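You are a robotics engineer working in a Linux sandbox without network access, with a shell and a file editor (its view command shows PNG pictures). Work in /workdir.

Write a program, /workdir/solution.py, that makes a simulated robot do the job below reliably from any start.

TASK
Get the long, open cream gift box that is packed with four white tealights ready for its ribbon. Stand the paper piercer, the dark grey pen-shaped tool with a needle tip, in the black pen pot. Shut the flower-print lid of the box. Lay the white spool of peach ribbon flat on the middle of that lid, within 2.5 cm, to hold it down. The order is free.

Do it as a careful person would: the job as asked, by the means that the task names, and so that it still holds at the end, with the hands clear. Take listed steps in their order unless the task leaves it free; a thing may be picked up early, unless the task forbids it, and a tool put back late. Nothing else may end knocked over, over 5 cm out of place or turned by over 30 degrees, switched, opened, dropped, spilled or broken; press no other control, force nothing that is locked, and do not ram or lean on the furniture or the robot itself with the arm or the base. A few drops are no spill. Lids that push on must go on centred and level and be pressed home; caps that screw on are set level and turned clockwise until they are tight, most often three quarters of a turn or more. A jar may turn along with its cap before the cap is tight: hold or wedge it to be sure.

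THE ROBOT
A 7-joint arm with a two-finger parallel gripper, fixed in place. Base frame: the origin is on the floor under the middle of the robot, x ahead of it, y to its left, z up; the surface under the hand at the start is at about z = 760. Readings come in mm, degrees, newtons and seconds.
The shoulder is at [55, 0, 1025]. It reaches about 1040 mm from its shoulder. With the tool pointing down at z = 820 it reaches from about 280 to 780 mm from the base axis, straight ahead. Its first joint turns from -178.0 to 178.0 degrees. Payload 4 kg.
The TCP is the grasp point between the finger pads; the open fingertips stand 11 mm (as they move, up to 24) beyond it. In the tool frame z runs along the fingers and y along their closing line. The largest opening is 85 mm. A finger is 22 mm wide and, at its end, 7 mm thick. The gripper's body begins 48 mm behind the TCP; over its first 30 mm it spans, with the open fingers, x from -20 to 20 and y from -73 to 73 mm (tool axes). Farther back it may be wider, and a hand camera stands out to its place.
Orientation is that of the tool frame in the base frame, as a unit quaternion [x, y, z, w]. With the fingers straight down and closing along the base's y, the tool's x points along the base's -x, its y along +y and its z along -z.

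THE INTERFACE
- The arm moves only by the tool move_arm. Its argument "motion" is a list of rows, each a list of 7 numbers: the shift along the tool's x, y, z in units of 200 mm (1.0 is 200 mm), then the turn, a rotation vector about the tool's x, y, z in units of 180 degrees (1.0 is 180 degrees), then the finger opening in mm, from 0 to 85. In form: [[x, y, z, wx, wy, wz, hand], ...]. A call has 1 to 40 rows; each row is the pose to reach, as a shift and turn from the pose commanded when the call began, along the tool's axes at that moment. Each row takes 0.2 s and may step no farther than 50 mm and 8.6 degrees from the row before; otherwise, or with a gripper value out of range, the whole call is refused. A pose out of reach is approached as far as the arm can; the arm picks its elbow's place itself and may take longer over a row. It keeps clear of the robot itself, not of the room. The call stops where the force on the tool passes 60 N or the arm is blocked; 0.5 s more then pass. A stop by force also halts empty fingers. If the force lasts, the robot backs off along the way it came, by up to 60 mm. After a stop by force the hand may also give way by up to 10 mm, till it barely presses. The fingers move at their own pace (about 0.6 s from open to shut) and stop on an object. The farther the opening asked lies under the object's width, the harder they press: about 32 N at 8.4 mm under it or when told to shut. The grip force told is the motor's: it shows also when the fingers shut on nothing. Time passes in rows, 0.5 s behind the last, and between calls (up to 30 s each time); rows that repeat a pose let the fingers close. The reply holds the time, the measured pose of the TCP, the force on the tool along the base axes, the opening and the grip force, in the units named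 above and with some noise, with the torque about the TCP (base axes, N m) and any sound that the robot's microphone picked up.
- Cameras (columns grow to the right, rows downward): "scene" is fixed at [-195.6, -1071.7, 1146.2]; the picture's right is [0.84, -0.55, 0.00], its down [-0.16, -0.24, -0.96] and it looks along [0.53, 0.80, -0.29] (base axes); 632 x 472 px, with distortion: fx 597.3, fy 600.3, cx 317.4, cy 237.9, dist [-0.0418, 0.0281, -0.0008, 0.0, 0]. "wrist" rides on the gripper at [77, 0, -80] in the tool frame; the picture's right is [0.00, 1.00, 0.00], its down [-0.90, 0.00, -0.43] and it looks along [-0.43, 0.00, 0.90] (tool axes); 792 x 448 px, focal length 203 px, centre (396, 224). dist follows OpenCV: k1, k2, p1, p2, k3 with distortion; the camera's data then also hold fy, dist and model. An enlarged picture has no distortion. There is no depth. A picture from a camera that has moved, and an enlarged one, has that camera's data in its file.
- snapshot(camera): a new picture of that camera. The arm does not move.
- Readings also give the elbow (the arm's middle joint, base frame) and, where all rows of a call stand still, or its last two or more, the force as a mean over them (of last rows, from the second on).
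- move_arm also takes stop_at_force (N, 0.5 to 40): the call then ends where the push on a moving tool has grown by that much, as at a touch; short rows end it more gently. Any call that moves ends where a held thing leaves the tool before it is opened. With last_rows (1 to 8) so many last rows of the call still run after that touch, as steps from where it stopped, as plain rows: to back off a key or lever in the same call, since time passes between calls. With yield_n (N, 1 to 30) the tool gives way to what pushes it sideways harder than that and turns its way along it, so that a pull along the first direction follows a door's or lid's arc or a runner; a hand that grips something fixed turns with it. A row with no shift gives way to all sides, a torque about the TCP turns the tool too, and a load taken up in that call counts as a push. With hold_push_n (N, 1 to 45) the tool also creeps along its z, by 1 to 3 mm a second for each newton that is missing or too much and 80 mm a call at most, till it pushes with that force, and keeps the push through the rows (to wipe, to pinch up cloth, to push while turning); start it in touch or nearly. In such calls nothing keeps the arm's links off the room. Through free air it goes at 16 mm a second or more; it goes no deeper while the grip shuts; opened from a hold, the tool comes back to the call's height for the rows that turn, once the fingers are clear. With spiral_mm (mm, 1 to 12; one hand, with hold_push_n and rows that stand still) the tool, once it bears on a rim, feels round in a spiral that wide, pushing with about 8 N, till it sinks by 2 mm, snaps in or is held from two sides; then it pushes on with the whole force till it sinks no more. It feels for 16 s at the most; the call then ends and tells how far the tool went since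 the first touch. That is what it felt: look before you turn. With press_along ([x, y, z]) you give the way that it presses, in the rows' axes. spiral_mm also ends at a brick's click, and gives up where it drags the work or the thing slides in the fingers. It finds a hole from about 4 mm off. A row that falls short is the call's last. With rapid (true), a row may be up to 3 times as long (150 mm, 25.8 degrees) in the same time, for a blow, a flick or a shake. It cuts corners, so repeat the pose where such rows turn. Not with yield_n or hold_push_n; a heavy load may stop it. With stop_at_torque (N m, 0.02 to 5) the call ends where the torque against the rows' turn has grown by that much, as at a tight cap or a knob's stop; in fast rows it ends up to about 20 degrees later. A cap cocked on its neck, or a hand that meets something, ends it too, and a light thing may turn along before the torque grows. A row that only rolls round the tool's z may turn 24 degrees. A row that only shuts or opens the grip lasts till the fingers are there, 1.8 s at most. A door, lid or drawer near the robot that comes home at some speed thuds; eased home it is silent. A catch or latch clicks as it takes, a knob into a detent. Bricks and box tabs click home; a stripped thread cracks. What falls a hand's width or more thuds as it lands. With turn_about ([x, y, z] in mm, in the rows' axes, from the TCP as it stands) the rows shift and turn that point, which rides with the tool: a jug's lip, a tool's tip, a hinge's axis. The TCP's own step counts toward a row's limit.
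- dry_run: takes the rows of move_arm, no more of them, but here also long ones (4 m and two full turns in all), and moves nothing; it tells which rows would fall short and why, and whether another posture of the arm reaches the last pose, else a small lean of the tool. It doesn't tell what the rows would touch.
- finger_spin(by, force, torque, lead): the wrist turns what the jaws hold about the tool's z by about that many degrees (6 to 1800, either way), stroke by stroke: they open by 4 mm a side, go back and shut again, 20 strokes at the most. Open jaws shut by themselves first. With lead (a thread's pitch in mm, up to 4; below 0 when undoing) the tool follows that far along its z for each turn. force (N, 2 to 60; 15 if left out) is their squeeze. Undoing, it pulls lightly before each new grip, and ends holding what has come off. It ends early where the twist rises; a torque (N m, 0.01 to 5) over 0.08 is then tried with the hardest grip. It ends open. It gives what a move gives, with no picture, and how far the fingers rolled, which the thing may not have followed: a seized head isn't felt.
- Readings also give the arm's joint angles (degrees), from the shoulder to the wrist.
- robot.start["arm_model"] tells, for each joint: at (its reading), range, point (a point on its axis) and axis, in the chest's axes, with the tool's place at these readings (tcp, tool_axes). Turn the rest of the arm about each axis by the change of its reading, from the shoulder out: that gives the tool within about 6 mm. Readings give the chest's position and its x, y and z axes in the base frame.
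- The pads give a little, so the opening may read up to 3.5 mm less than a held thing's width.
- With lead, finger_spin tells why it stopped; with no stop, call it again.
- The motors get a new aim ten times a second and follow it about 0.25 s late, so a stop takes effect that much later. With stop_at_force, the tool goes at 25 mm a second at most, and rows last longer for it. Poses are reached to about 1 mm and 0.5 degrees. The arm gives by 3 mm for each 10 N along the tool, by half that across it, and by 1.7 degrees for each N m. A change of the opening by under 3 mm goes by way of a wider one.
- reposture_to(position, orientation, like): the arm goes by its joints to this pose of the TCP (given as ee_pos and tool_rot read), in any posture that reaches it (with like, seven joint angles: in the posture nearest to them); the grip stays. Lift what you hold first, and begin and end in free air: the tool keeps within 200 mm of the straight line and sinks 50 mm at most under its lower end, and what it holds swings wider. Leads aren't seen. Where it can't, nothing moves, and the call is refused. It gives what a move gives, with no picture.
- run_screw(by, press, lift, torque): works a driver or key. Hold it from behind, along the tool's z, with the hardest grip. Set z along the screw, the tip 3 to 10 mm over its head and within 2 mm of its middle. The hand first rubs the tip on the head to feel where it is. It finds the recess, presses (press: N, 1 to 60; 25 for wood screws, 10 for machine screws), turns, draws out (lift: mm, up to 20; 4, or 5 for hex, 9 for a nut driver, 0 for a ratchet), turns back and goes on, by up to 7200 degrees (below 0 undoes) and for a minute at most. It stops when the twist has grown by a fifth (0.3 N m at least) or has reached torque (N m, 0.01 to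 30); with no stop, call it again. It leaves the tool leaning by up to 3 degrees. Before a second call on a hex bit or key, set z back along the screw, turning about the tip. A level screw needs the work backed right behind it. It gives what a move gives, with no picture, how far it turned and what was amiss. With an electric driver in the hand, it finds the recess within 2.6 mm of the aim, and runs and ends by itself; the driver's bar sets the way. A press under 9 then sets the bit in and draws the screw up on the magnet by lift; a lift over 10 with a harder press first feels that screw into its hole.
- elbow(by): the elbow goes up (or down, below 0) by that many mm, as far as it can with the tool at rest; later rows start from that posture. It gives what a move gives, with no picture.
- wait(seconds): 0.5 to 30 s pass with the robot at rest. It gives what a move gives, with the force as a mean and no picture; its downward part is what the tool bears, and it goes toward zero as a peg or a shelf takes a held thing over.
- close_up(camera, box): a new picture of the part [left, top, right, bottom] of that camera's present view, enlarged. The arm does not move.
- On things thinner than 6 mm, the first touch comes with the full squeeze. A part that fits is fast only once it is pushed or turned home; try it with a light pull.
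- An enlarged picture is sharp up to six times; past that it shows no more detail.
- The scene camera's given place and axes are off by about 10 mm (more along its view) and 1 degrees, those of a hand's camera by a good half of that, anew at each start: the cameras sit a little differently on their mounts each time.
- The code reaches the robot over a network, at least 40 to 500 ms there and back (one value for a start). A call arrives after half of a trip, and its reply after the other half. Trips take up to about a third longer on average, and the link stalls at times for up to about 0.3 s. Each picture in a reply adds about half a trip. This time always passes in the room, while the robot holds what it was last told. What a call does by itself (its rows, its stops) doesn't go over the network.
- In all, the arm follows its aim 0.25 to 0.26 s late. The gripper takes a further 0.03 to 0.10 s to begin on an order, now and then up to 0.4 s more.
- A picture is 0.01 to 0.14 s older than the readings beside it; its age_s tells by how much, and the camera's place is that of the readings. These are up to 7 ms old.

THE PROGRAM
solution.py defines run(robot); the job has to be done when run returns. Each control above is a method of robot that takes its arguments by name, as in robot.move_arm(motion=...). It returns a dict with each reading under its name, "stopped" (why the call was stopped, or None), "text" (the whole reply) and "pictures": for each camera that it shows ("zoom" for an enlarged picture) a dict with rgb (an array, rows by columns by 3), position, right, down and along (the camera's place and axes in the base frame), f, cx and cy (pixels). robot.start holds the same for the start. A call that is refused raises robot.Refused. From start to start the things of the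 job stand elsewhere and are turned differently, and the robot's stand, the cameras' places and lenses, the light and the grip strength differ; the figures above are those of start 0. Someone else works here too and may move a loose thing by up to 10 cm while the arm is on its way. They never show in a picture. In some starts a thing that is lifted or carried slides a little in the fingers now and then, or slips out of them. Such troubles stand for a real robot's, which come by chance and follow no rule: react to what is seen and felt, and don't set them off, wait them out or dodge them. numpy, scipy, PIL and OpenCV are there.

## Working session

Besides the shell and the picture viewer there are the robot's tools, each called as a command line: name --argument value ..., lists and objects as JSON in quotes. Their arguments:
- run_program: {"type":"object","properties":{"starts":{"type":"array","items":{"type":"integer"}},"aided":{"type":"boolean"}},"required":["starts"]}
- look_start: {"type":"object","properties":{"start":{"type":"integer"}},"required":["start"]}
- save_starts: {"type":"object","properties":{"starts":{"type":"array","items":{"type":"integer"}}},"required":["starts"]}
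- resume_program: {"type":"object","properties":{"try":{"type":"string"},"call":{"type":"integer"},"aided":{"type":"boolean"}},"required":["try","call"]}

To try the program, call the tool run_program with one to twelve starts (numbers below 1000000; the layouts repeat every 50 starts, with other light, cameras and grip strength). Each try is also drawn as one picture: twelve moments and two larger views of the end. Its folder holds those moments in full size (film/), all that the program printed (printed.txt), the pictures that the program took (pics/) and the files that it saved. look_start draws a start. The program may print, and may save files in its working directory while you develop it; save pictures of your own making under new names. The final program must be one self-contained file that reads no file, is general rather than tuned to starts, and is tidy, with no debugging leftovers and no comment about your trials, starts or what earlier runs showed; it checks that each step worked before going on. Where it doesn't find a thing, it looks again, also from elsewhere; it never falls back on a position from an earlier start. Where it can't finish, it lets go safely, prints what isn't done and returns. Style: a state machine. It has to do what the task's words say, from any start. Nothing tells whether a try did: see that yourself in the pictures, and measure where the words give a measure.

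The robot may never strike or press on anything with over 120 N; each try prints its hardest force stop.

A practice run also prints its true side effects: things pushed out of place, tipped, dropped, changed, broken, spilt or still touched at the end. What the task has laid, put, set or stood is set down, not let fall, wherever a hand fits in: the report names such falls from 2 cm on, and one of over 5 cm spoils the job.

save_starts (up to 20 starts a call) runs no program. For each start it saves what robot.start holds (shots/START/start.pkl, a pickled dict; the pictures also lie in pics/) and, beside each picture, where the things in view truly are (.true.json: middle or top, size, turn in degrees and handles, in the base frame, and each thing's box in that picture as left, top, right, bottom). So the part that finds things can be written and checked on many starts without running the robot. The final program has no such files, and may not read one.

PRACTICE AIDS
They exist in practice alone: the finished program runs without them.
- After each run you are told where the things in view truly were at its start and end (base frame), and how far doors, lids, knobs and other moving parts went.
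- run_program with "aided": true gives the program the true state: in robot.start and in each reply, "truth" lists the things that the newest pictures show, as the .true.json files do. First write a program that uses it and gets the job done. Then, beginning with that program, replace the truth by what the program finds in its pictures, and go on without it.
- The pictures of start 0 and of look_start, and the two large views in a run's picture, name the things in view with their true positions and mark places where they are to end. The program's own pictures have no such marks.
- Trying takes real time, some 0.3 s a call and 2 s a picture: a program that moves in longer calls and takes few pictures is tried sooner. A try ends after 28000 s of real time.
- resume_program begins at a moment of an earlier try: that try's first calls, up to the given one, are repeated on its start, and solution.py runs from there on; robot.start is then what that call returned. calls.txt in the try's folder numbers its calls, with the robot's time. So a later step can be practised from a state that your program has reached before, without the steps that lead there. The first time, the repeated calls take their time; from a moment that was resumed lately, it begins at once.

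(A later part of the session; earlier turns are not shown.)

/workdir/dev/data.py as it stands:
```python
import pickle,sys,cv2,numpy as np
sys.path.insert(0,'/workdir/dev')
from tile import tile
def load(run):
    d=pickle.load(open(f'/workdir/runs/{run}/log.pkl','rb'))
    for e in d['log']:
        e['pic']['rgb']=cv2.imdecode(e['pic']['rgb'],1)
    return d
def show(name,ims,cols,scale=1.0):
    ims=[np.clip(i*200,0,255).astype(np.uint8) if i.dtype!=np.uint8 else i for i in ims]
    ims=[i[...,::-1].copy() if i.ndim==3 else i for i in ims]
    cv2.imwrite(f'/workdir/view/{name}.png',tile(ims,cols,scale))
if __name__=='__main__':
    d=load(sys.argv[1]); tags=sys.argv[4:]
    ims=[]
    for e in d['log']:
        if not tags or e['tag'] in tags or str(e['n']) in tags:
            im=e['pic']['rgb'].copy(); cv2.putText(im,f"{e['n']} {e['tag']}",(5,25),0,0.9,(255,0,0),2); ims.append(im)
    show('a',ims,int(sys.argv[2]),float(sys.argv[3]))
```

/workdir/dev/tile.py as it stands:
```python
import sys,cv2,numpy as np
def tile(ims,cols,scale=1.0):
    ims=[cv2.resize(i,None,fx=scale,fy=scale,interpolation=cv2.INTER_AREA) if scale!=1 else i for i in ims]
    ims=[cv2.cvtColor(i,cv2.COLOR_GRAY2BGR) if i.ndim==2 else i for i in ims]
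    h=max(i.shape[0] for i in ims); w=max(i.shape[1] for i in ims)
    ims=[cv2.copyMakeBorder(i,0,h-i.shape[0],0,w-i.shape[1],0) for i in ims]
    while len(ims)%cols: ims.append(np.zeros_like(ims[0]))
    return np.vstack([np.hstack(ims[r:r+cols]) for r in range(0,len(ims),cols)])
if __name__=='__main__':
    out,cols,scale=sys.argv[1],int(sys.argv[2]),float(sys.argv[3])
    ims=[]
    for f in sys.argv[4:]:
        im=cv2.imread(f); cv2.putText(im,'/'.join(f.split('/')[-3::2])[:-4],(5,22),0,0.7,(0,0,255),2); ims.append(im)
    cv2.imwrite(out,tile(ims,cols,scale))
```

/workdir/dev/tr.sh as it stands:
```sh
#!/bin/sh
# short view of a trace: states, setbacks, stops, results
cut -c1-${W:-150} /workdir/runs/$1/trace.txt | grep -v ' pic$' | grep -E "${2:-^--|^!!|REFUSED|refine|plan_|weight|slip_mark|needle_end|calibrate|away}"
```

```bash
cd /workdir && cat solution.py | tail -30; ls runs/030_start9 runs/030_start9/pics; cat dev/exp7.py; for v in 0 1 2 3 4 5; do echo "--- v$v"; cat dev/v$v.py; done; cat dev/mkexp.py
```

```text
from scipy.spatial.transform import Rotation
UP=np.array([0,0,1.])
def level(h): return np.array([np.cos(np.radians(h)),np.sin(np.radians(h)),0])
class M:
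    def __init__(s,robot,opening=72):
        s.r=robot; s.last=robot.start; s.o=opening; s.p=np.array(s.last['ee_pos'],float); s.R=Rotation.from_quat(s.last['tool_rot']).as_matrix(); s.p0=s.p.copy(); s.T={}; s.cam=robot.snapshot(camera='scene'); s.upd(s.cam); s.cam=s.cam['pictures']['scene']; s.b0=s.box()
    def upd(s,r):
        for t in r.get('truth',[]): s.T[t['name']]=t
    def box(s): return np.array(s.T['flowered gift box lid']['pivot'])
    def path(s,pts,spins=None,**k):
        spins=[0]*len(pts) if spins is None else spins
        Z=lambda a: Rotation.from_euler('z',a,degrees=True).as_matrix()
        rows=[[*(s.R.T@(p-s.p)/200),*(Rotation.from_matrix(s.R.T@Z(a)@s.R).as_rotvec()/np.pi),s.o] for p,a in zip(pts,spins)]
        s.last=s.r.move_arm(motion=np.array(rows).tolist(),**k); s.p=np.array(pts[-1]); s.R=Z(spins[-1])@s.R
        if s.last['stopped'] or np.linalg.norm(s.p-s.last['ee_pos'])>6:
            print('STOP',str(s.last['stopped'])[:50],end=' '); s.p=np.array(s.last['ee_pos'],float); s.R=Rotation.from_quat(s.last['tool_rot']).as_matrix()
    def go(s,p,step=10,spin=0,**k):
        n=int(max(np.linalg.norm(p-s.p)/step,abs(spin)/6))+1
        s.path([s.p+(p-s.p)*(i+1)/n for i in range(n)],[spin*(i+1)/n for i in range(n)],**k)
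    def state(s,label):
        r=s.r.wait(seconds=1); s.upd(s.r.snapshot(camera='scene'))
        print(label,'F%.1f,%.1f,%.1f'%tuple(r['force']),'b%d,%d,%d'%tuple((s.box()-s.b0).round()),end=' | ')
    def zoom(s,p,half=55):
        c=s.cam; d=np.array(p)-c['position']; z=d@c['along']; u=c['cx']+c['f']*(d@c['right'])/z; v=c['cy']+c['f']*(d@c['down'])/z
        s.r.close_up(camera='scene',box=[int(max(u-half,0)),int(max(v-half*.75,0)),int(min(u+half,632)),int(min(v+half*.75,472))])
def run(robot):
    m=M(robot); snag=[860,-200,785]; m.zoom(snag)
    for k in (40,80,110,140):
        m.go(m.p0+np.array([-k,0,0.])); m.state(k); m.zoom(np.array(snag)-[k/3,0,0])
    print()
runs/030_start9:
calls.txt
film
film.png
pics
printed.txt
solution.py

runs/030_start9/pics:
151_scene.json
151_scene.png
152_zoom.json
152_zoom.png
155_scene.json
155_scene.png
156_zoom.json
156_zoom.png
159_scene.json
159_scene.png
160_zoom.json
160_zoom.png
163_scene.json
163_scene.png
164_zoom.json
164_zoom.png
167_scene.json
167_scene.png
168_zoom.json
168_zoom.png

def job(robot):
    arm=Arm(robot); eye=Eye(robot,arm); T={}
    def upd(r):
        for t in r.get('truth',[]): T[t['name']]=t
    upd(robot.start)
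    cu=robot.close_up
    def close_up(**k):
        r=cu(**k); upd(r); return r
    robot.close_up=close_up
    C=lambda n: np.array(T[n]['centre'])
    arm.pot=at_height(T['pen pot'].get('centre',T['pen pot'].get('top')),TABLE)
    arm.unwind(); c=C('peach ribbon spool'); ov=eye.overview(arm.outward(c)-10)
    b=T['flowered gift box']; pad=Sighting(PAD,at_height(np.array(b['centre'])+turn(UP,b['yaw']+123)@[-4,-115,0],TABLE),b['yaw']-10.5)
    spool=Sighting(SPOOL,at_height(c,760.5),0); views=eye.look_around(spool.foot+UP*13,135)
    near=TableMap(views,spool.foot,140,2.0,0.16); near.mark(bare=apart(near.points,spool.foot)<SPOOL_RADIUS+9)
    away=away_from_pad(pad,spool,2); piv0=np.array(T['flowered gift box lid']['pivot']); W=turn(UP,bearing(away))
    print('edge',round(beyond_pad(pad,spool.foot),1),'away',round(bearing(away)),end=' ')
    def state(label,pic=False):
        r=robot.wait(seconds=1); arm.reading=r; upd(robot.snapshot(camera='scene'))
        if pic: eye.picture(ring(C('peach ribbon spool'),110))
        d=(np.array(T['flowered gift box lid']['pivot'])-piv0)@W
        print(label,'F%d,%d,%d'%tuple(np.round(r['force']@W)),'b%d,%d,%d'%tuple(d.round()),end=' | ')
    exec(open_variant,globals(),locals())
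    experiment(**locals())
--- v0

def grip_it(arm,near,spool,away,state):
    foot=spool.foot; opts=[]
    for side,skew,tilt in product((0,180),(-15,0,15),range(0,56,5)):
        g=SpoolGrip(bearing(away)+side+skew,tilt)
        poses=[g.entry(foot),g.pose(foot),g.pose(foot+away*10,20),g.pose(foot+away*10,-20)]
        opts.append((arm.effort(poses,OPEN)+(tilt/25)**2+max(near.crowding(placed_hand(p,OPEN),-3) for p in poses)/2+abs(skew)/15,g))
    g=cheapest(opts,'x'); print(round(g.heading-bearing(away)),g.tilt,end=' ')
    entry,axes=g.entry(foot); position=g.pose(foot)[0]
    arm.travel(entry+UP*45,axes,TABLE+110); arm.touch(entry,step=5)
    arm.touch(at_height(position,entry[2]),force=8,step=4); arm.touch(position-UP*2,step=1.5); arm.move(at_height(position,arm.position[2]+1))
    arm.fingers(ON_SPOOL); foot=foot+arm.position-position; state('grip')
    room=next(d for d in range(10,41,2) if d==40 or near.crowding(ring(foot+away*(d+2),SPOOL_RADIUS),-6)>0); print('room',room,end=' ')
    return g,foot,room
def wiggle(arm,g,foot,away,room,state):
    wig=[0,7,14,20,14,7,0,-7,-14,-20,-14,-7]
    n=int(room/4+.5)*12
    arm.follow([g.pose(foot+away*room*(k+1)/n,wig[(k+1)%12]) for k in range(n)],stop_at_force=15) or print('STOP',arm.reading['stopped'])
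    state('w'); return foot+away*room
def draw_way(arm,near,g,foot,away):
    opts=[]
    for veer,length in product(range(-105,106,15),(220,160)):
        way=level(bearing(away)+veer)
        poses=[g.pose(foot+UP*30),g.pose(foot+way*length+UP*47)]
        opts.append((arm.effort(poses,OPEN)+(veer/50)**2+(220-length)/20,(veer,length,way)))
    v=cheapest(opts,'y'); print('veer',v[:2],end=' '); return v[2],v[1]
--- v1

def experiment(arm,eye,near,spool,away,pad,state,**_):
    foot=spool.foot; opts=[]
    for side,skew,tilt in product((0,180),(-15,0,15),range(0,56,5)):
        g=SpoolGrip(bearing(away)+side+skew,tilt)
        poses=[g.entry(foot),g.pose(foot),g.pose(foot+away*10,20),g.pose(foot+away*10,-20)]
        opts.append((arm.effort(poses,OPEN)+(tilt/25)**2+max(near.crowding(placed_hand(p,OPEN),-3) for p in poses)/2+abs(skew)/15,g))
    g=cheapest(opts,'x'); print(round(g.heading-bearing(away)),g.tilt,end=' ')
    entry,axes=g.entry(foot); position=g.pose(foot)[0]
    arm.travel(entry+UP*45,axes,TABLE+110); arm.touch(entry,step=5)
    arm.touch(at_height(position,entry[2]),force=8,step=4); arm.touch(position-UP*2,step=1.5); arm.move(at_height(position,arm.position[2]+1))
    arm.fingers(ON_SPOOL); foot=foot+arm.position-position; state('grip')
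    room=next(d for d in range(10,41,2) if d==40 or near.crowding(ring(foot+away*(d+2),SPOOL_RADIUS),-6)>0); print('room',room,end=' ')
    wig=[0,7,14,20,14,7,0,-7,-14,-20,-14,-7]
    n=int(room/4+.5)*12; done=0
    for part in (n//24*12,n-n//24*12):
        poses=[g.pose(foot+away*room*(done+k+1)/n,wig[(done+k+1)%12]) for k in range(part)]; done+=part
        if not arm.follow(poses,stop_at_force=15): print('STOP',arm.reading['stopped'])
        state(f'w{room*done/n:.0f}')
    foot=foot+away*room
    for z in (8,20,35,50):
        arm.move(*g.pose(foot+UP*z),step=5); state(f'up{z}',z>10)
        if arm.reading['force'][2]<-2.4: return
    for k in (50,120,200):
        arm.move(*g.pose(foot+UP*(50+min(k*.4,35))-away*k),step=15); state(f'in{k}')
--- v2

def grip_it(arm,near,spool,away,state):
    foot=spool.foot; opts=[]
    for side,skew,tilt in product((0,180),(-15,0,15),range(0,56,5)):
        g=SpoolGrip(bearing(away)+side+skew,tilt)
        poses=[g.entry(foot),g.pose(foot),g.pose(foot+away*10,20),g.pose(foot+away*10,-20)]
        opts.append((arm.effort(poses,OPEN)+(tilt/25)**2+max(near.crowding(placed_hand(p,OPEN),-3) for p in poses)/2+abs(skew)/15,g))
    g=cheapest(opts,'x'); print(round(g.heading-bearing(away)),g.tilt,end=' ')
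    entry,axes=g.entry(foot); position=g.pose(foot)[0]
    arm.travel(entry+UP*45,axes,TABLE+110); arm.touch(entry,step=5)
    arm.touch(at_height(position,entry[2]),force=8,step=4); arm.touch(position-UP*2,step=1.5); arm.move(at_height(position,arm.position[2]+1))
    arm.fingers(ON_SPOOL); foot=foot+arm.position-position; state('grip')
    room=next(d for d in range(10,41,2) if d==40 or near.crowding(ring(foot+away*(d+2),SPOOL_RADIUS),-6)>0); print('room',room,end=' ')
    return g,foot,room
def wiggle(arm,g,foot,away,room,state):
    wig=[0,7,14,20,14,7,0,-7,-14,-20,-14,-7]
    n=int(room/4+.5)*12
    arm.follow([g.pose(foot+away*room*(k+1)/n,wig[(k+1)%12]) for k in range(n)],stop_at_force=15) or print('STOP',arm.reading['stopped'])
    state('w'); return foot+away*room
def draw_way(arm,near,g,foot,away):
    opts=[]
    for veer,length in product(range(-105,106,15),(220,160)):
        way=level(bearing(away)+veer)
        poses=[g.pose(foot+UP*30),g.pose(foot+way*length+UP*47)]
        opts.append((arm.effort(poses,OPEN)+(veer/50)**2+(220-length)/20,(veer,length,way)))
    v=cheapest(opts,'y'); print('veer',v[:2],end=' '); return v[2],v[1]

def experiment(arm,eye,near,spool,away,pad,state,**_):
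    g,foot,room=grip_it(arm,near,spool,away,state)
    foot=wiggle(arm,g,foot,away,min(room,16),state)
    arm.move(*g.pose(foot+UP*35),step=5); state('up')
    way,length=draw_way(arm,near,g,foot,away)
    for k in range(40,length+1,30):
        arm.move(*g.pose(foot+UP*45+way*k),step=10); state(k)
--- v3

def grip_it(arm,near,spool,away,state):
    foot=spool.foot; opts=[]
    for side,skew,tilt in product((0,180),(-15,0,15),range(0,56,5)):
        g=SpoolGrip(bearing(away)+side+skew,tilt)
        poses=[g.entry(foot),g.pose(foot),g.pose(foot+away*10,20),g.pose(foot+away*10,-20)]
        opts.append((arm.effort(poses,OPEN)+(tilt/25)**2+max(near.crowding(placed_hand(p,OPEN),-3) for p in poses)/2+abs(skew)/15,g))
    g=cheapest(opts,'x'); print(round(g.heading-bearing(away)),g.tilt,end=' ')
    entry,axes=g.entry(foot); position=g.pose(foot)[0]
    arm.travel(entry+UP*45,axes,TABLE+110); arm.touch(entry,step=5)
    arm.touch(at_height(position,entry[2]),force=8,step=4); arm.touch(position-UP*2,step=1.5); arm.move(at_height(position,arm.position[2]+1))
    arm.fingers(ON_SPOOL); foot=foot+arm.position-position; state('grip')
    room=next(d for d in range(10,41,2) if d==40 or near.crowding(ring(foot+away*(d+2),SPOOL_RADIUS),-6)>0); print('room',room,end=' ')
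    return g,foot,room
def wiggle(arm,g,foot,away,room,state):
    wig=[0,7,14,20,14,7,0,-7,-14,-20,-14,-7]
    n=int(room/4+.5)*12
    arm.follow([g.pose(foot+away*room*(k+1)/n,wig[(k+1)%12]) for k in range(n)],stop_at_force=15) or print('STOP',arm.reading['stopped'])
    state('w'); return foot+away*room
def draw_way(arm,near,g,foot,away):
    opts=[]
    for veer,length in product(range(-105,106,15),(220,160)):
        way=level(bearing(away)+veer)
        poses=[g.pose(foot+UP*30),g.pose(foot+way*length+UP*47)]
        opts.append((arm.effort(poses,OPEN)+(veer/50)**2+(220-length)/20,(veer,length,way)))
    v=cheapest(opts,'y'); print('veer',v[:2],end=' '); return v[2],v[1]

def experiment(arm,eye,near,spool,away,pad,state,**_):
    g,foot,room=grip_it(arm,near,spool,away,state)
    foot=wiggle(arm,g,foot,away,room,state)
    arm.move(*g.pose(foot+UP*35),step=5); state('up')
    base=spool.foot+away*20
    for k in range(65,230,20):
        arm.move(*g.pose(base+UP*k),step=6); state(k)
--- v4

def envelope(a):
    a=np.radians(min(abs(a),77)); return 49.5*np.sin(a)+11*np.cos(a)
def experiment(arm,eye,near,spool,away,pad,state,**_):
    foot=spool.foot; opts=[]; edge=beyond_pad(pad,foot)
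    def place(a): return foot+away*(max(envelope(a)-edge-4,0) if a<0 else 0)
    for side,first,last,tilt in product((0,180),(24,12,0),(-150,-120,-100,-80,-65,-55),range(0,56,5)):
        g=SpoolGrip(bearing(away)+side+first,tilt)
        poses=[g.entry(foot)]+[g.pose(place(a),a-first) for a in np.linspace(first,last,7)]
        opts.append((arm.effort(poses,OPEN)+(tilt/40)**2+max(near.crowding(placed_hand(p,OPEN),-3) for p in poses)/4+(last-first)/25,(g,first,last)))
    g,first,last=cheapest(opts,'x'); print(first,last,g.tilt,end=' ')
    entry,axes=g.entry(foot); position=g.pose(foot)[0]
    arm.travel(entry+UP*45,axes,TABLE+110); arm.touch(entry,step=5)
    arm.touch(at_height(position,entry[2]),force=8,step=4); arm.touch(position-UP*2,step=1.5); arm.move(at_height(position,arm.position[2]+1))
    arm.fingers(ON_SPOOL); foot=foot+arm.position-position; state('grip',True)
    angles=np.arange(first,last-1,-3.)
    for part in np.array_split(angles,int(len(angles)/12)+1):
        arm.follow([g.pose(place(a),a-first) for a in part],stop_at_force=15) or print('STOP',arm.reading['stopped'])
        state(part[-1],True)
    foot=place(last)+away*6; spin=last-first
    arm.move(*g.pose(foot+UP*8,spin),step=3); 
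    for z in (25,50):
        arm.move(*g.pose(foot+UP*z,spin),step=5); state(f'up{z}',True)
        if arm.reading['force'][2]<-2.4: return
    for k in (60,120,180,240):
        arm.move(*g.pose(foot+UP*(50+min(k*.4,35))-away*k,spin),step=15); state(f'in{k}')
--- v5

def experiment(arm,eye,near,spool,away,pad,state,**_):
    foot=spool.foot; opts=[]; along=-np.cross(UP,away); TOTAL=150; OUT=14; ROLL=25
    def place(a): return foot+away*OUT*a/TOTAL+along*ROLL*min(a/65,1)
    for side,first,last,tilt in product((0,180),(24,12,0),(-24,-12,0),range(0,56,5)):
        if first-last<24: continue
        g=SpoolGrip(bearing(away)+side+first,tilt)
        poses=[g.entry(foot)]+[g.pose(place(a),s) for a in (0,65,TOTAL) for s in (0,last-first)]
        opts.append((arm.effort(poses,OPEN)+(tilt/40)**2+max(near.crowding(placed_hand(p,OPEN),-3) for p in poses)/4+(last-first)/10,(g,first,last)))
    g,first,last=cheapest(opts,'x'); print(first,last,g.tilt,end=' ')
    entry,axes=g.entry(foot); position=g.pose(foot)[0]
    arm.travel(entry+UP*45,axes,TABLE+110); arm.touch(entry,step=5)
    arm.touch(at_height(position,entry[2]),force=8,step=4); arm.touch(position-UP*2,step=1.5); arm.move(at_height(position,arm.position[2]+1))
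    arm.fingers(ON_SPOOL); foot=foot+arm.position-position; state('grip',True)
    stroke=first-last; n=round(TOTAL/stroke); TOTAL=n*stroke
    for k in range(n):
        if k:
            arm.fingers(OPEN); arm.move(*g.pose(place(k*stroke))); arm.fingers(ON_SPOOL)
        arm.follow([g.pose(place(k*stroke+a),-a) for a in np.arange(3,stroke+1,3.)],stop_at_force=15) or print('STOP',arm.reading['stopped'])
        state(f'{k} w{arm.width}',True)
    foot=place(TOTAL); spin=-stroke
    for z in (8,25,50):
        arm.move(*g.pose(foot+UP*z,spin),step=5); state(f'up{z}',True)
        if arm.reading['force'][2]<-2.4: return
    for k in (60,120,180,240):
        arm.move(*g.pose(foot+UP*(50+min(k*.4,35))-away*k,spin),step=15); state(f'in{k}')
import sys,glob
src=''.join(open(f).read() for f in sorted(glob.glob('/workdir/src/[1-6]*.py')))
exp=open('/workdir/dev/exp7.py').read().replace("    exec(open_variant,globals(),locals())\n","")
tail='''

class Wrap:
    def __init__(s,r): s._r=r
    def __getattr__(s,n): return getattr(s._r,n)
def run(robot): job(Wrap(robot)); print()
'''
open('/workdir/solution.py','w').write(src+exp+open(sys.argv[1]).read()+tail)
```

```bash
cd /workdir && ls shots; cat shots/9/pics/*scene*.true.json | head -80
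```

```text
0
1
10
11
12
13
14
15
16
17
18
19
2
20
21
22
23
24
25
26
27
28
29
3
4
5
6
7
8
9
{"time_s": 0.0, "things": [{"name": "paper piercer", "centre": [730.0, -265.0, 771.0], "size": [133.0, 10.0, 10.0], "yaw": -63.0, "tilt": 0, "foot_top_z": [765.0, 776.0], "box": [413, 254, 463, 281]}, {"name": "pen pot", "top": [463.0, -578.0, 764.0], "size": [55.0, 55.0], "yaw": -168.0}, {"name": "flowered gift box lid", "centre": [665.0, -207.0, 806.0], "handles": [[672.0, -205.0, 822.0]], "moves": "turns", "axis": [-0.19, 0.98, 0.0], "pivot": [659.0, -208.0, 785.0], "now": 110.7, "shut_open": [0.0, 135.0], "box": [367, 212, 416, 267]}, {"name": "peach ribbon spool", "centre": [892.0, -187.0, 766.0], "size": [83.0, 83.0, 13.0], "yaw": 2.0, "tilt": 0, "foot_top_z": [760.0, 773.0], "box": [477, 230, 522, 254]}, {"name": "tealight", "centre": [636.0, -193.0, 773.0], "size": [36.0, 36.0, 15.0], "yaw": -23.0, "tilt": 0, "foot_top_z": [766.0, 781.0], "box": [363, 243, 383, 255]}, {"name": "tealight", "centre": [643.0, -230.0, 773.0], "size": [36.0, 36.0, 15.0], "yaw": 44.0, "tilt": 0, "foot_top_z": [766.0, 781.0], "box": [372, 251, 392, 264]}, {"name": "flowered gift box", "centre": [639.0, -212.0, 775.0], "size": [162.0, 40.0, 19.0], "yaw": -79.0, "tilt": 0, "foot_top_z": [765.0, 784.0], "box": [350, 231, 408, 280]}, {"name": "tealight", "centre": [629.0, -156.0, 773.0], "size": [36.0, 36.0, 15.0], "yaw": -90.0, "tilt": 0, "foot_top_z": [766.0, 781.0], "box": [355, 235, 374, 246]}, {"name": "tealight", "centre": [650.0, -268.0, 773.0], "size": [36.0, 36.0, 15.0], "yaw": 111.0, "tilt": 0, "foot_top_z": [766.0, 781.0], "box": [381, 260, 401, 271]}, {"name": "grid pad", "centre": [719.0, -297.0, 763.0], "size": [433.0, 279.0, 5.0], "yaw": -90.0, "tilt": 0, "foot_top_z": [760.0, 766.0],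 "box": [331, 222, 578, 367]}, {"name": "pencil", "centre": [472.0, -548.0, 849.0], "size": [172.0, 8.0, 8.0], "yaw": -106.0, "tilt": 83, "foot_top_z": [763.0, 935.0], "box": [313, 267, 319, 397]}, {"name": "bone folder", "centre": [678.0, -406.0, 768.0], "size": [152.0, 22.0, 5.0], "yaw": -148.0, "tilt": 0, "foot_top_z": [765.0, 771.0], "box": [397, 295, 460, 334]}, {"name": "pen", "centre": [443.0, -557.0, 835.0], "size": [142.0, 12.0, 10.0], "yaw": -48.0, "tilt": 83, "foot_top_z": [763.0, 906.0], "box": [283, 298, 302, 399]}, {"name": "marker pen", "centre": [480.0, -577.0, 831.0], "size": [135.0, 20.0, 18.0], "yaw": -62.0, "tilt": 90, "foot_top_z": [764.0, 899.0], "box": [317, 309, 332, 409]}, {"name": "pen", "centre": [435.0, -583.0, 835.0], "size": [142.0, 12.0, 10.0], "yaw": 14.0, "tilt": 97, "foot_top_z": [763.0, 906.0], "box": [277, 316, 299, 411]}, {"name": "finished gift", "centre": [795.0, -341.0, 782.0], "size": [160.0, 47.0, 33.0], "yaw": -131.0, "tilt": 0, "foot_top_z": [766.0, 799.0], "box": [459, 253, 511, 311]}]}
```

```bash
cd /workdir && python dev/data.py 029_start9 3 0.65 find_spool take_spool bring_spool check_spool && python dev/tile.py view/b.png 3 0.8 runs/030_start9/pics/*zoom.png; sh dev/tr.sh 029_start9 '.' | sed -n '/find_spool/,$p' | head -90
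```

```text
-- find_spool 
102 move 8 t 229.1 [294.2, -383.4, 1068.6] F [0.2, 0.2, -0.2] w 85.3 [-6, 22, 75, 91, -26, 74, 26] 
103 repo 0 t 233.2 [294.3, -383.7, 1069.8] F [-0.3, -0.2, 0.8] w 85.3 [-57, 12, 2, 89, -1, 69, 1] 
104 move 11 t 236.3 [444.6, -177.9, 1151.1] F [-0.1, 0.1, -1.0] w 85.3 [-38, -1, -12, 92, 0, 66, 2] 
      search [<paper pad/pad [722.0, -297.6, 760.0] h90.0 L0.69>] 0.3s
      refine <paper pad/pad [721.0, -295.9, 760.0] h90.3 L0.74> 0.1s
      search [<ribbon spool/spool [890.3, -184.4, 763.0] h0.0 L0.77> <ribbon spool/spool [962.8, -231.9, 763.0] h0.0 L0.42> <ribbon spool/spool [735.3
106 move 14 t 240.7 [691.0, -166.3, 872.5] F [-0.4, -0.3, 0.2] w 85.3 [-44, 54, -31, 69, -8, 51, 79] 
108 move 4 t 242.5 [749.2, -142.9, 877.0] F [0.4, 0.5, 1.2] w 85.3 [-29, 52, -18, 64, -7, 48, 54] 
110 move 13 t 246.0 [735.4, -166.3, 877.6] F [-0.7, 0.1, -0.1] w 85.3 [12, 52, 35, 69, -11, 46, -42] 
      search [<ribbon spool/spool [890.3, -184.4, 763.0] h0.0 L0.72>] 0.0s
      refine <ribbon spool/spool [892.6, -185.6, 760.5] h0.0 L0.74> 0.1s
-- take_spool 
      away_from_pad [1.0, 0.0, 0.0] 0.0s
      plan_winding [SpoolGrip(heading=18.0, tilt=40) Winding(sweep=74, roll=([  0., -25.,   0.]), draw=([0., 0., 0.]))] 0.2s
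112 move 15 t 250.5 [865.7, -194.4, 826.9] F [-0.4, 0.2, -0.7] w 85.3 [-31, 68, -26, 49, -7, 36, 50] 
      refine <ribbon spool/spool [892.5, -185.7, 760.0] h0.0 L0.77> 0.0s
114 move 9 t 253.3 [863.8, -193.9, 781.2] F [0.0, -0.3, 0.3] w 85.3 [-32, 72, -26, 50, -7, 32, 52] 
115 move 8 t 255.7 [890.8, -186.0, 782.8] F [-0.1, -0.3, 0.7] w 85.3 [-28, 75, -25, 41, -6, 36, 50] 
116 move 7 t 257.8 [891.1, -186.3, 775.2] F [1.3, 0.3, 2.0] w 85.3 [-28, 76, -25, 41, -6, 36, 51] 
117 move 1 t 258.7 [891.1, -186.3, 775.2] F [0.5, 0.2, 1.8] w 85.3 [-28, 76, -25, 41, -6, 36, 51] 
118 move 3 t 260.1 [891.0, -187.0, 776.5] F [-1.1, -0.2, 3.6] w 82.6 [-28, 76, -25, 41, -6, 36, 51] 
119 move 25 t 266.0 [891.3, -211.9, 776.8] F [-3.3, -1.5, 5.6] w 82.9 [4, 83, 48, 23, -16, 54, -56] 
120 move 5 t 267.7 [890.2, -210.0, 796.7] F [-1.0, -0.1, -0.2] w 82.9 [4, 82, 48, 24, -15, 55, -55] 
121 wait 0 t 269.8 [890.1, -210.1, 796.2] F [-0.6, 0.0, 0.1] w 82.9 [4, 82, 48, 24, -15, 55, -55] 
      weight -0.100 0.0s
122 move 3 t 271.4 [890.9, -210.3, 823.0] F [-0.9, -0.7, -0.9] w 82.9 [4, 80, 47, 22, -15, 58, -54] 
-- bring_spool 
123 move 19 t 275.9 [549.0, -290.2, 845.2] F [1.3, 0.3, -0.3] w 82.5 [-81, 66, -61, 85, 18, 46, 73] 
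!! SETBACK the shut box is no longer where it was
-- recover 
125 move 19 t 282.3 [890.2, -209.5, 818.8] F [-0.3, 0.0, 0.2] w 82.8 [4, 80, 51, 23, -19, 57, -53] 
126 move 13 t 285.7 [891.9, -210.6, 778.3] F [0.7, -0.3, 0.5] w 82.8 [4, 84, 51, 23, -19, 55, -56] stopped in row 13: the force on the tool changed by
127 move 3 t 287.0 [891.7, -210.8, 777.9] F [-0.2, 0.1, 0.3] w 85.0 [4, 84, 51, 23, -19, 55, -55] 
128 move 8 t 289.2 [891.3, -209.9, 827.4] F [0.1, 0.2, -0.5] w 85.0 [4, 80, 50, 22, -18, 58, -53] 
129 move 19 t 294.0 [494.5, -111.1, 1068.2] F [-0.5, -0.1, -0.5] w 85.0 [10, 12, 31, 91, -8, 69, 8] 
130 repo 0 t 296.4 [496.8, -110.6, 1070.1] F [0.6, 0.0, 0.2] w 85.0 [-12, 12, 3, 89, -1, 68, 1] 
-- shut_lid 
131 move 9 t 298.9 [540.3, -212.3, 885.0] F [0.1, 0.0, -0.1] w 85.0 [-42, 32, -12, 100, -15, 37, 63] 
133 move 7 t 301.2 [589.7, -159.4, 898.4] F [-0.4, -0.6, 0.2] w 85.0 [-10, 35, 11, 86, -9, 51, 8] 
135 move 3 t 302.8 [567.0, -225.1, 898.5] F [0.2, -0.9, -0.4] w 85.0 [-16, 36, 13, 86, -10, 52, 8] 
      search [<gift box/open_box [700.9, -116.7, 763.5] h5.0 L0.13>] 0.6s
      refine <gift box/open_box [701.3, -107.8, 751.7] h8.8 L0.05> 0.2s
      search [<gift box/shut_box [688.9, -102.7, 763.5] h0.0 L0.43>] 0.6s
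      refine <gift box/shut_box [701.5, -71.9, 744.3] h3.4 L0.13> 0.2s
137 move 8 t 307.0 [517.5, -169.7, 1077.0] F [0.1, -0.2, -0.2] w 85.0 [-10, 10, 13, 93, -4, 57, 4] 
      search [<gift box/open_box [888.4, -170.7, 763.0] h75.0 L0.26> <gift box/open_box [668.4, -358.2, 763.0] h65.0 L0.24>] 0.4s
      search [<gift box/shut_box [485.9, -285.7, 763.0] h120.0 L0.76> <gift box/shut_box [808.4, 99.3, 763.0] h0.0 L0.49>] 0.4s
139 move 11 t 310.9 [396.4, -299.3, 888.7] F [-0.6, 0.4, -0.7] w 85.0 [-57, 31, -8, 99, -13, 53, 104] 
141 move 10 t 313.9 [434.6, -249.7, 904.3] F [0.4, 0.8, 0.9] w 85.0 [-26, 26, 12, 101, -8, 52, 32] 
143 move 7 t 316.3 [424.0, -257.0, 903.4] F [-0.4, 0.3, 0.3] w 85.0 [-17, 27, 25, 102, -14, 52, -10] 
      search [<gift box/open_box [475.9, -283.7, 763.0] h120.0 L0.18>] 0.6s
      refine <gift box/open_box [476.1, -283.3, 767.3] h118.5 L0.17> 0.1s
      search [<gift box/shut_box [485.9, -285.7, 763.0] h120.0 L0.70>] 0.6s
      refine <gift box/shut_box [485.8, -285.8, 763.2] h118.1 L0.71> 0.1s
-- find_spool 
145 move 7 t 320.1 [427.3, -256.6, 1070.0] F [0.4, 0.3, -0.8] w 85.0 [-17, 12, 23, 90, -6, 69, 5] 
146 repo 0 t 321.9 [427.9, -259.5, 1069.9] F [1.5, 0.1, -0.5] w 85.0 [-34, 12, 1, 89, 0, 69, 0] 
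147 move 5 t 323.6 [446.5, -177.0, 1152.9] F [-0.2, 0.1, 0.3] w 85.0 [-28, 0, -4, 92, 0, 67, 1] 
      search [<paper pad/pad [588.0, -343.9, 760.0] h105.0 L0.64>] 0.3s
      refine <paper pad/pad [588.2, -343.7, 760.0] h107.2 L0.79> 0.0s
149 move 14 t 327.7 [683.9, -184.7, 872.9] F [-0.1, -0.2, 0.2] w 85.0 [-40, 52, -20, 70, -19, 53, 85] 
151 move 4 t 329.5 [740.4, -162.3, 875.9] F [-0.7, -0.6, 0.7] w 85.0 [-26, 51, -9, 66, -18, 48, 60] 
153 move 13 t 333.2 [731.1, -185.5, 876.2] F [0.1, -0.2, -1.3] w 85.0 [12, 54, 42, 68, -20, 48, -36] 
      search [<ribbon spool/spool [893.9, -212.6, 763.0] h0.0 L0.80>] 0.0s
      refine <ribbon spool/spool [894.3, -212.4, 762.6] h0.0 L0.75> 0.1s
-- take_spool 
      away_from_pad None 0.0s
      plan_spool_grip SpoolGrip(heading=10, tilt=30) 0.1s
155 move 13 t 336.9 [868.9, -217.6, 825.6] F [0.6, 0.7, 0.1] w 85.0 [-20, 70, 2, 34, -21, 52, 40] 
      refine <ribbon spool/spool [894.1, -212.3, 760.0] h0.0 L0.72> 0.0s
157 move 9 t 339.6 [867.7, -216.9, 782.3] F [-0.4, -0.7, -0.7] w 85.0 [-20, 72, 1, 36, -22, 47, 42] 
158 move 7 t 341.9 [894.6, -211.8, 780.9] F [0.5, 0.7, -0.2] w 85.0 [-19, 79, 3, 21, -21, 55, 37] 
159 move 6 t 343.8 [895.9, -212.0, 775.2] F [-1.0, -1.2, 1.2] w 85.0 [-19, 80, 3, 20, -21, 55, 37] 
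160 move 1 t 345.1 [898.2, -216.8, 781.5] F [-0.6, 0.4, 0.1] w 85.0 [-19, 80, 3, 20, -21, 54, 38] 
161 move 3 t 346.8 [898.1, -216.9, 781.8] F [-0.1, -0.7, 1.0] w 83.2 [-19, 79, 3, 20, -21, 54, 38] 
162 move 5 t 348.5 [897.6, -217.4, 804.1] F [-0.2, 0.3, -0.3] w 83.2 [-19, 78, 3, 20, -20, 56, 37] 
163 wait 0 t 350.6 [897.4, -217.3, 803.3] F [0.2, -0.1, -0.6] w 83.2 [-19, 78, 3, 20, -20, 56, 37] 
      weight 0.600 0.0s
164 move 3 t 351.9 [896.1, -215.9, 830.7] F [0.1, -0.1, -1.0] w 83.2 [-19, 76, 3, 19, -20, 58, 36] 
-- bring_spool 
165 move 28 t 358.2 [393.0, -363.8, 839.8] F [-0.3, 0.4, -0.9] w 83.2 [-78, 46, -21, 91, -18, 53, 114] 
-- lay_spool <gift box/shut_box [488.1, -283.9, 760.0] h118.3 L0.69>
      plan_laying SpoolGrip(heading=80, tilt=30) 0.0s
167 move 11 t 362.8 [490.8, -283.1, 811.6] F [0.8, 0.0, -0.5] w 83.2 [-60, 58, -26, 72, -4, 70, 124] 
168 move 11 t 364.5 [489.9, -282.5, 805.2] F [0.3, 0.7, 0.6] w 83.2 [-60, 58, -26, 72, -4, 70, 124] stopped in row 5: the force on the tool changed by
169 move 3 t 365.8 [489.1, -282.4, 805.5] F [0.1, 0.5, 0.3] w 85.1 [-60, 58, -26, 72, -4, 69, 124] 
170 move 6 t 367.7 [485.5, -307.7, 831.4] F [0.7, -0.1, 0.2] w 85.1 [-61, 58, -26, 67, -3, 75, 125] 
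-- check_spool 
171 move 9 t 370.4 [399.1, -297.3, 904.5] F [-0.1, -0.1, 0.1] w 85.1 [-62, 30, -17, 98, -7, 55, 98] 
```

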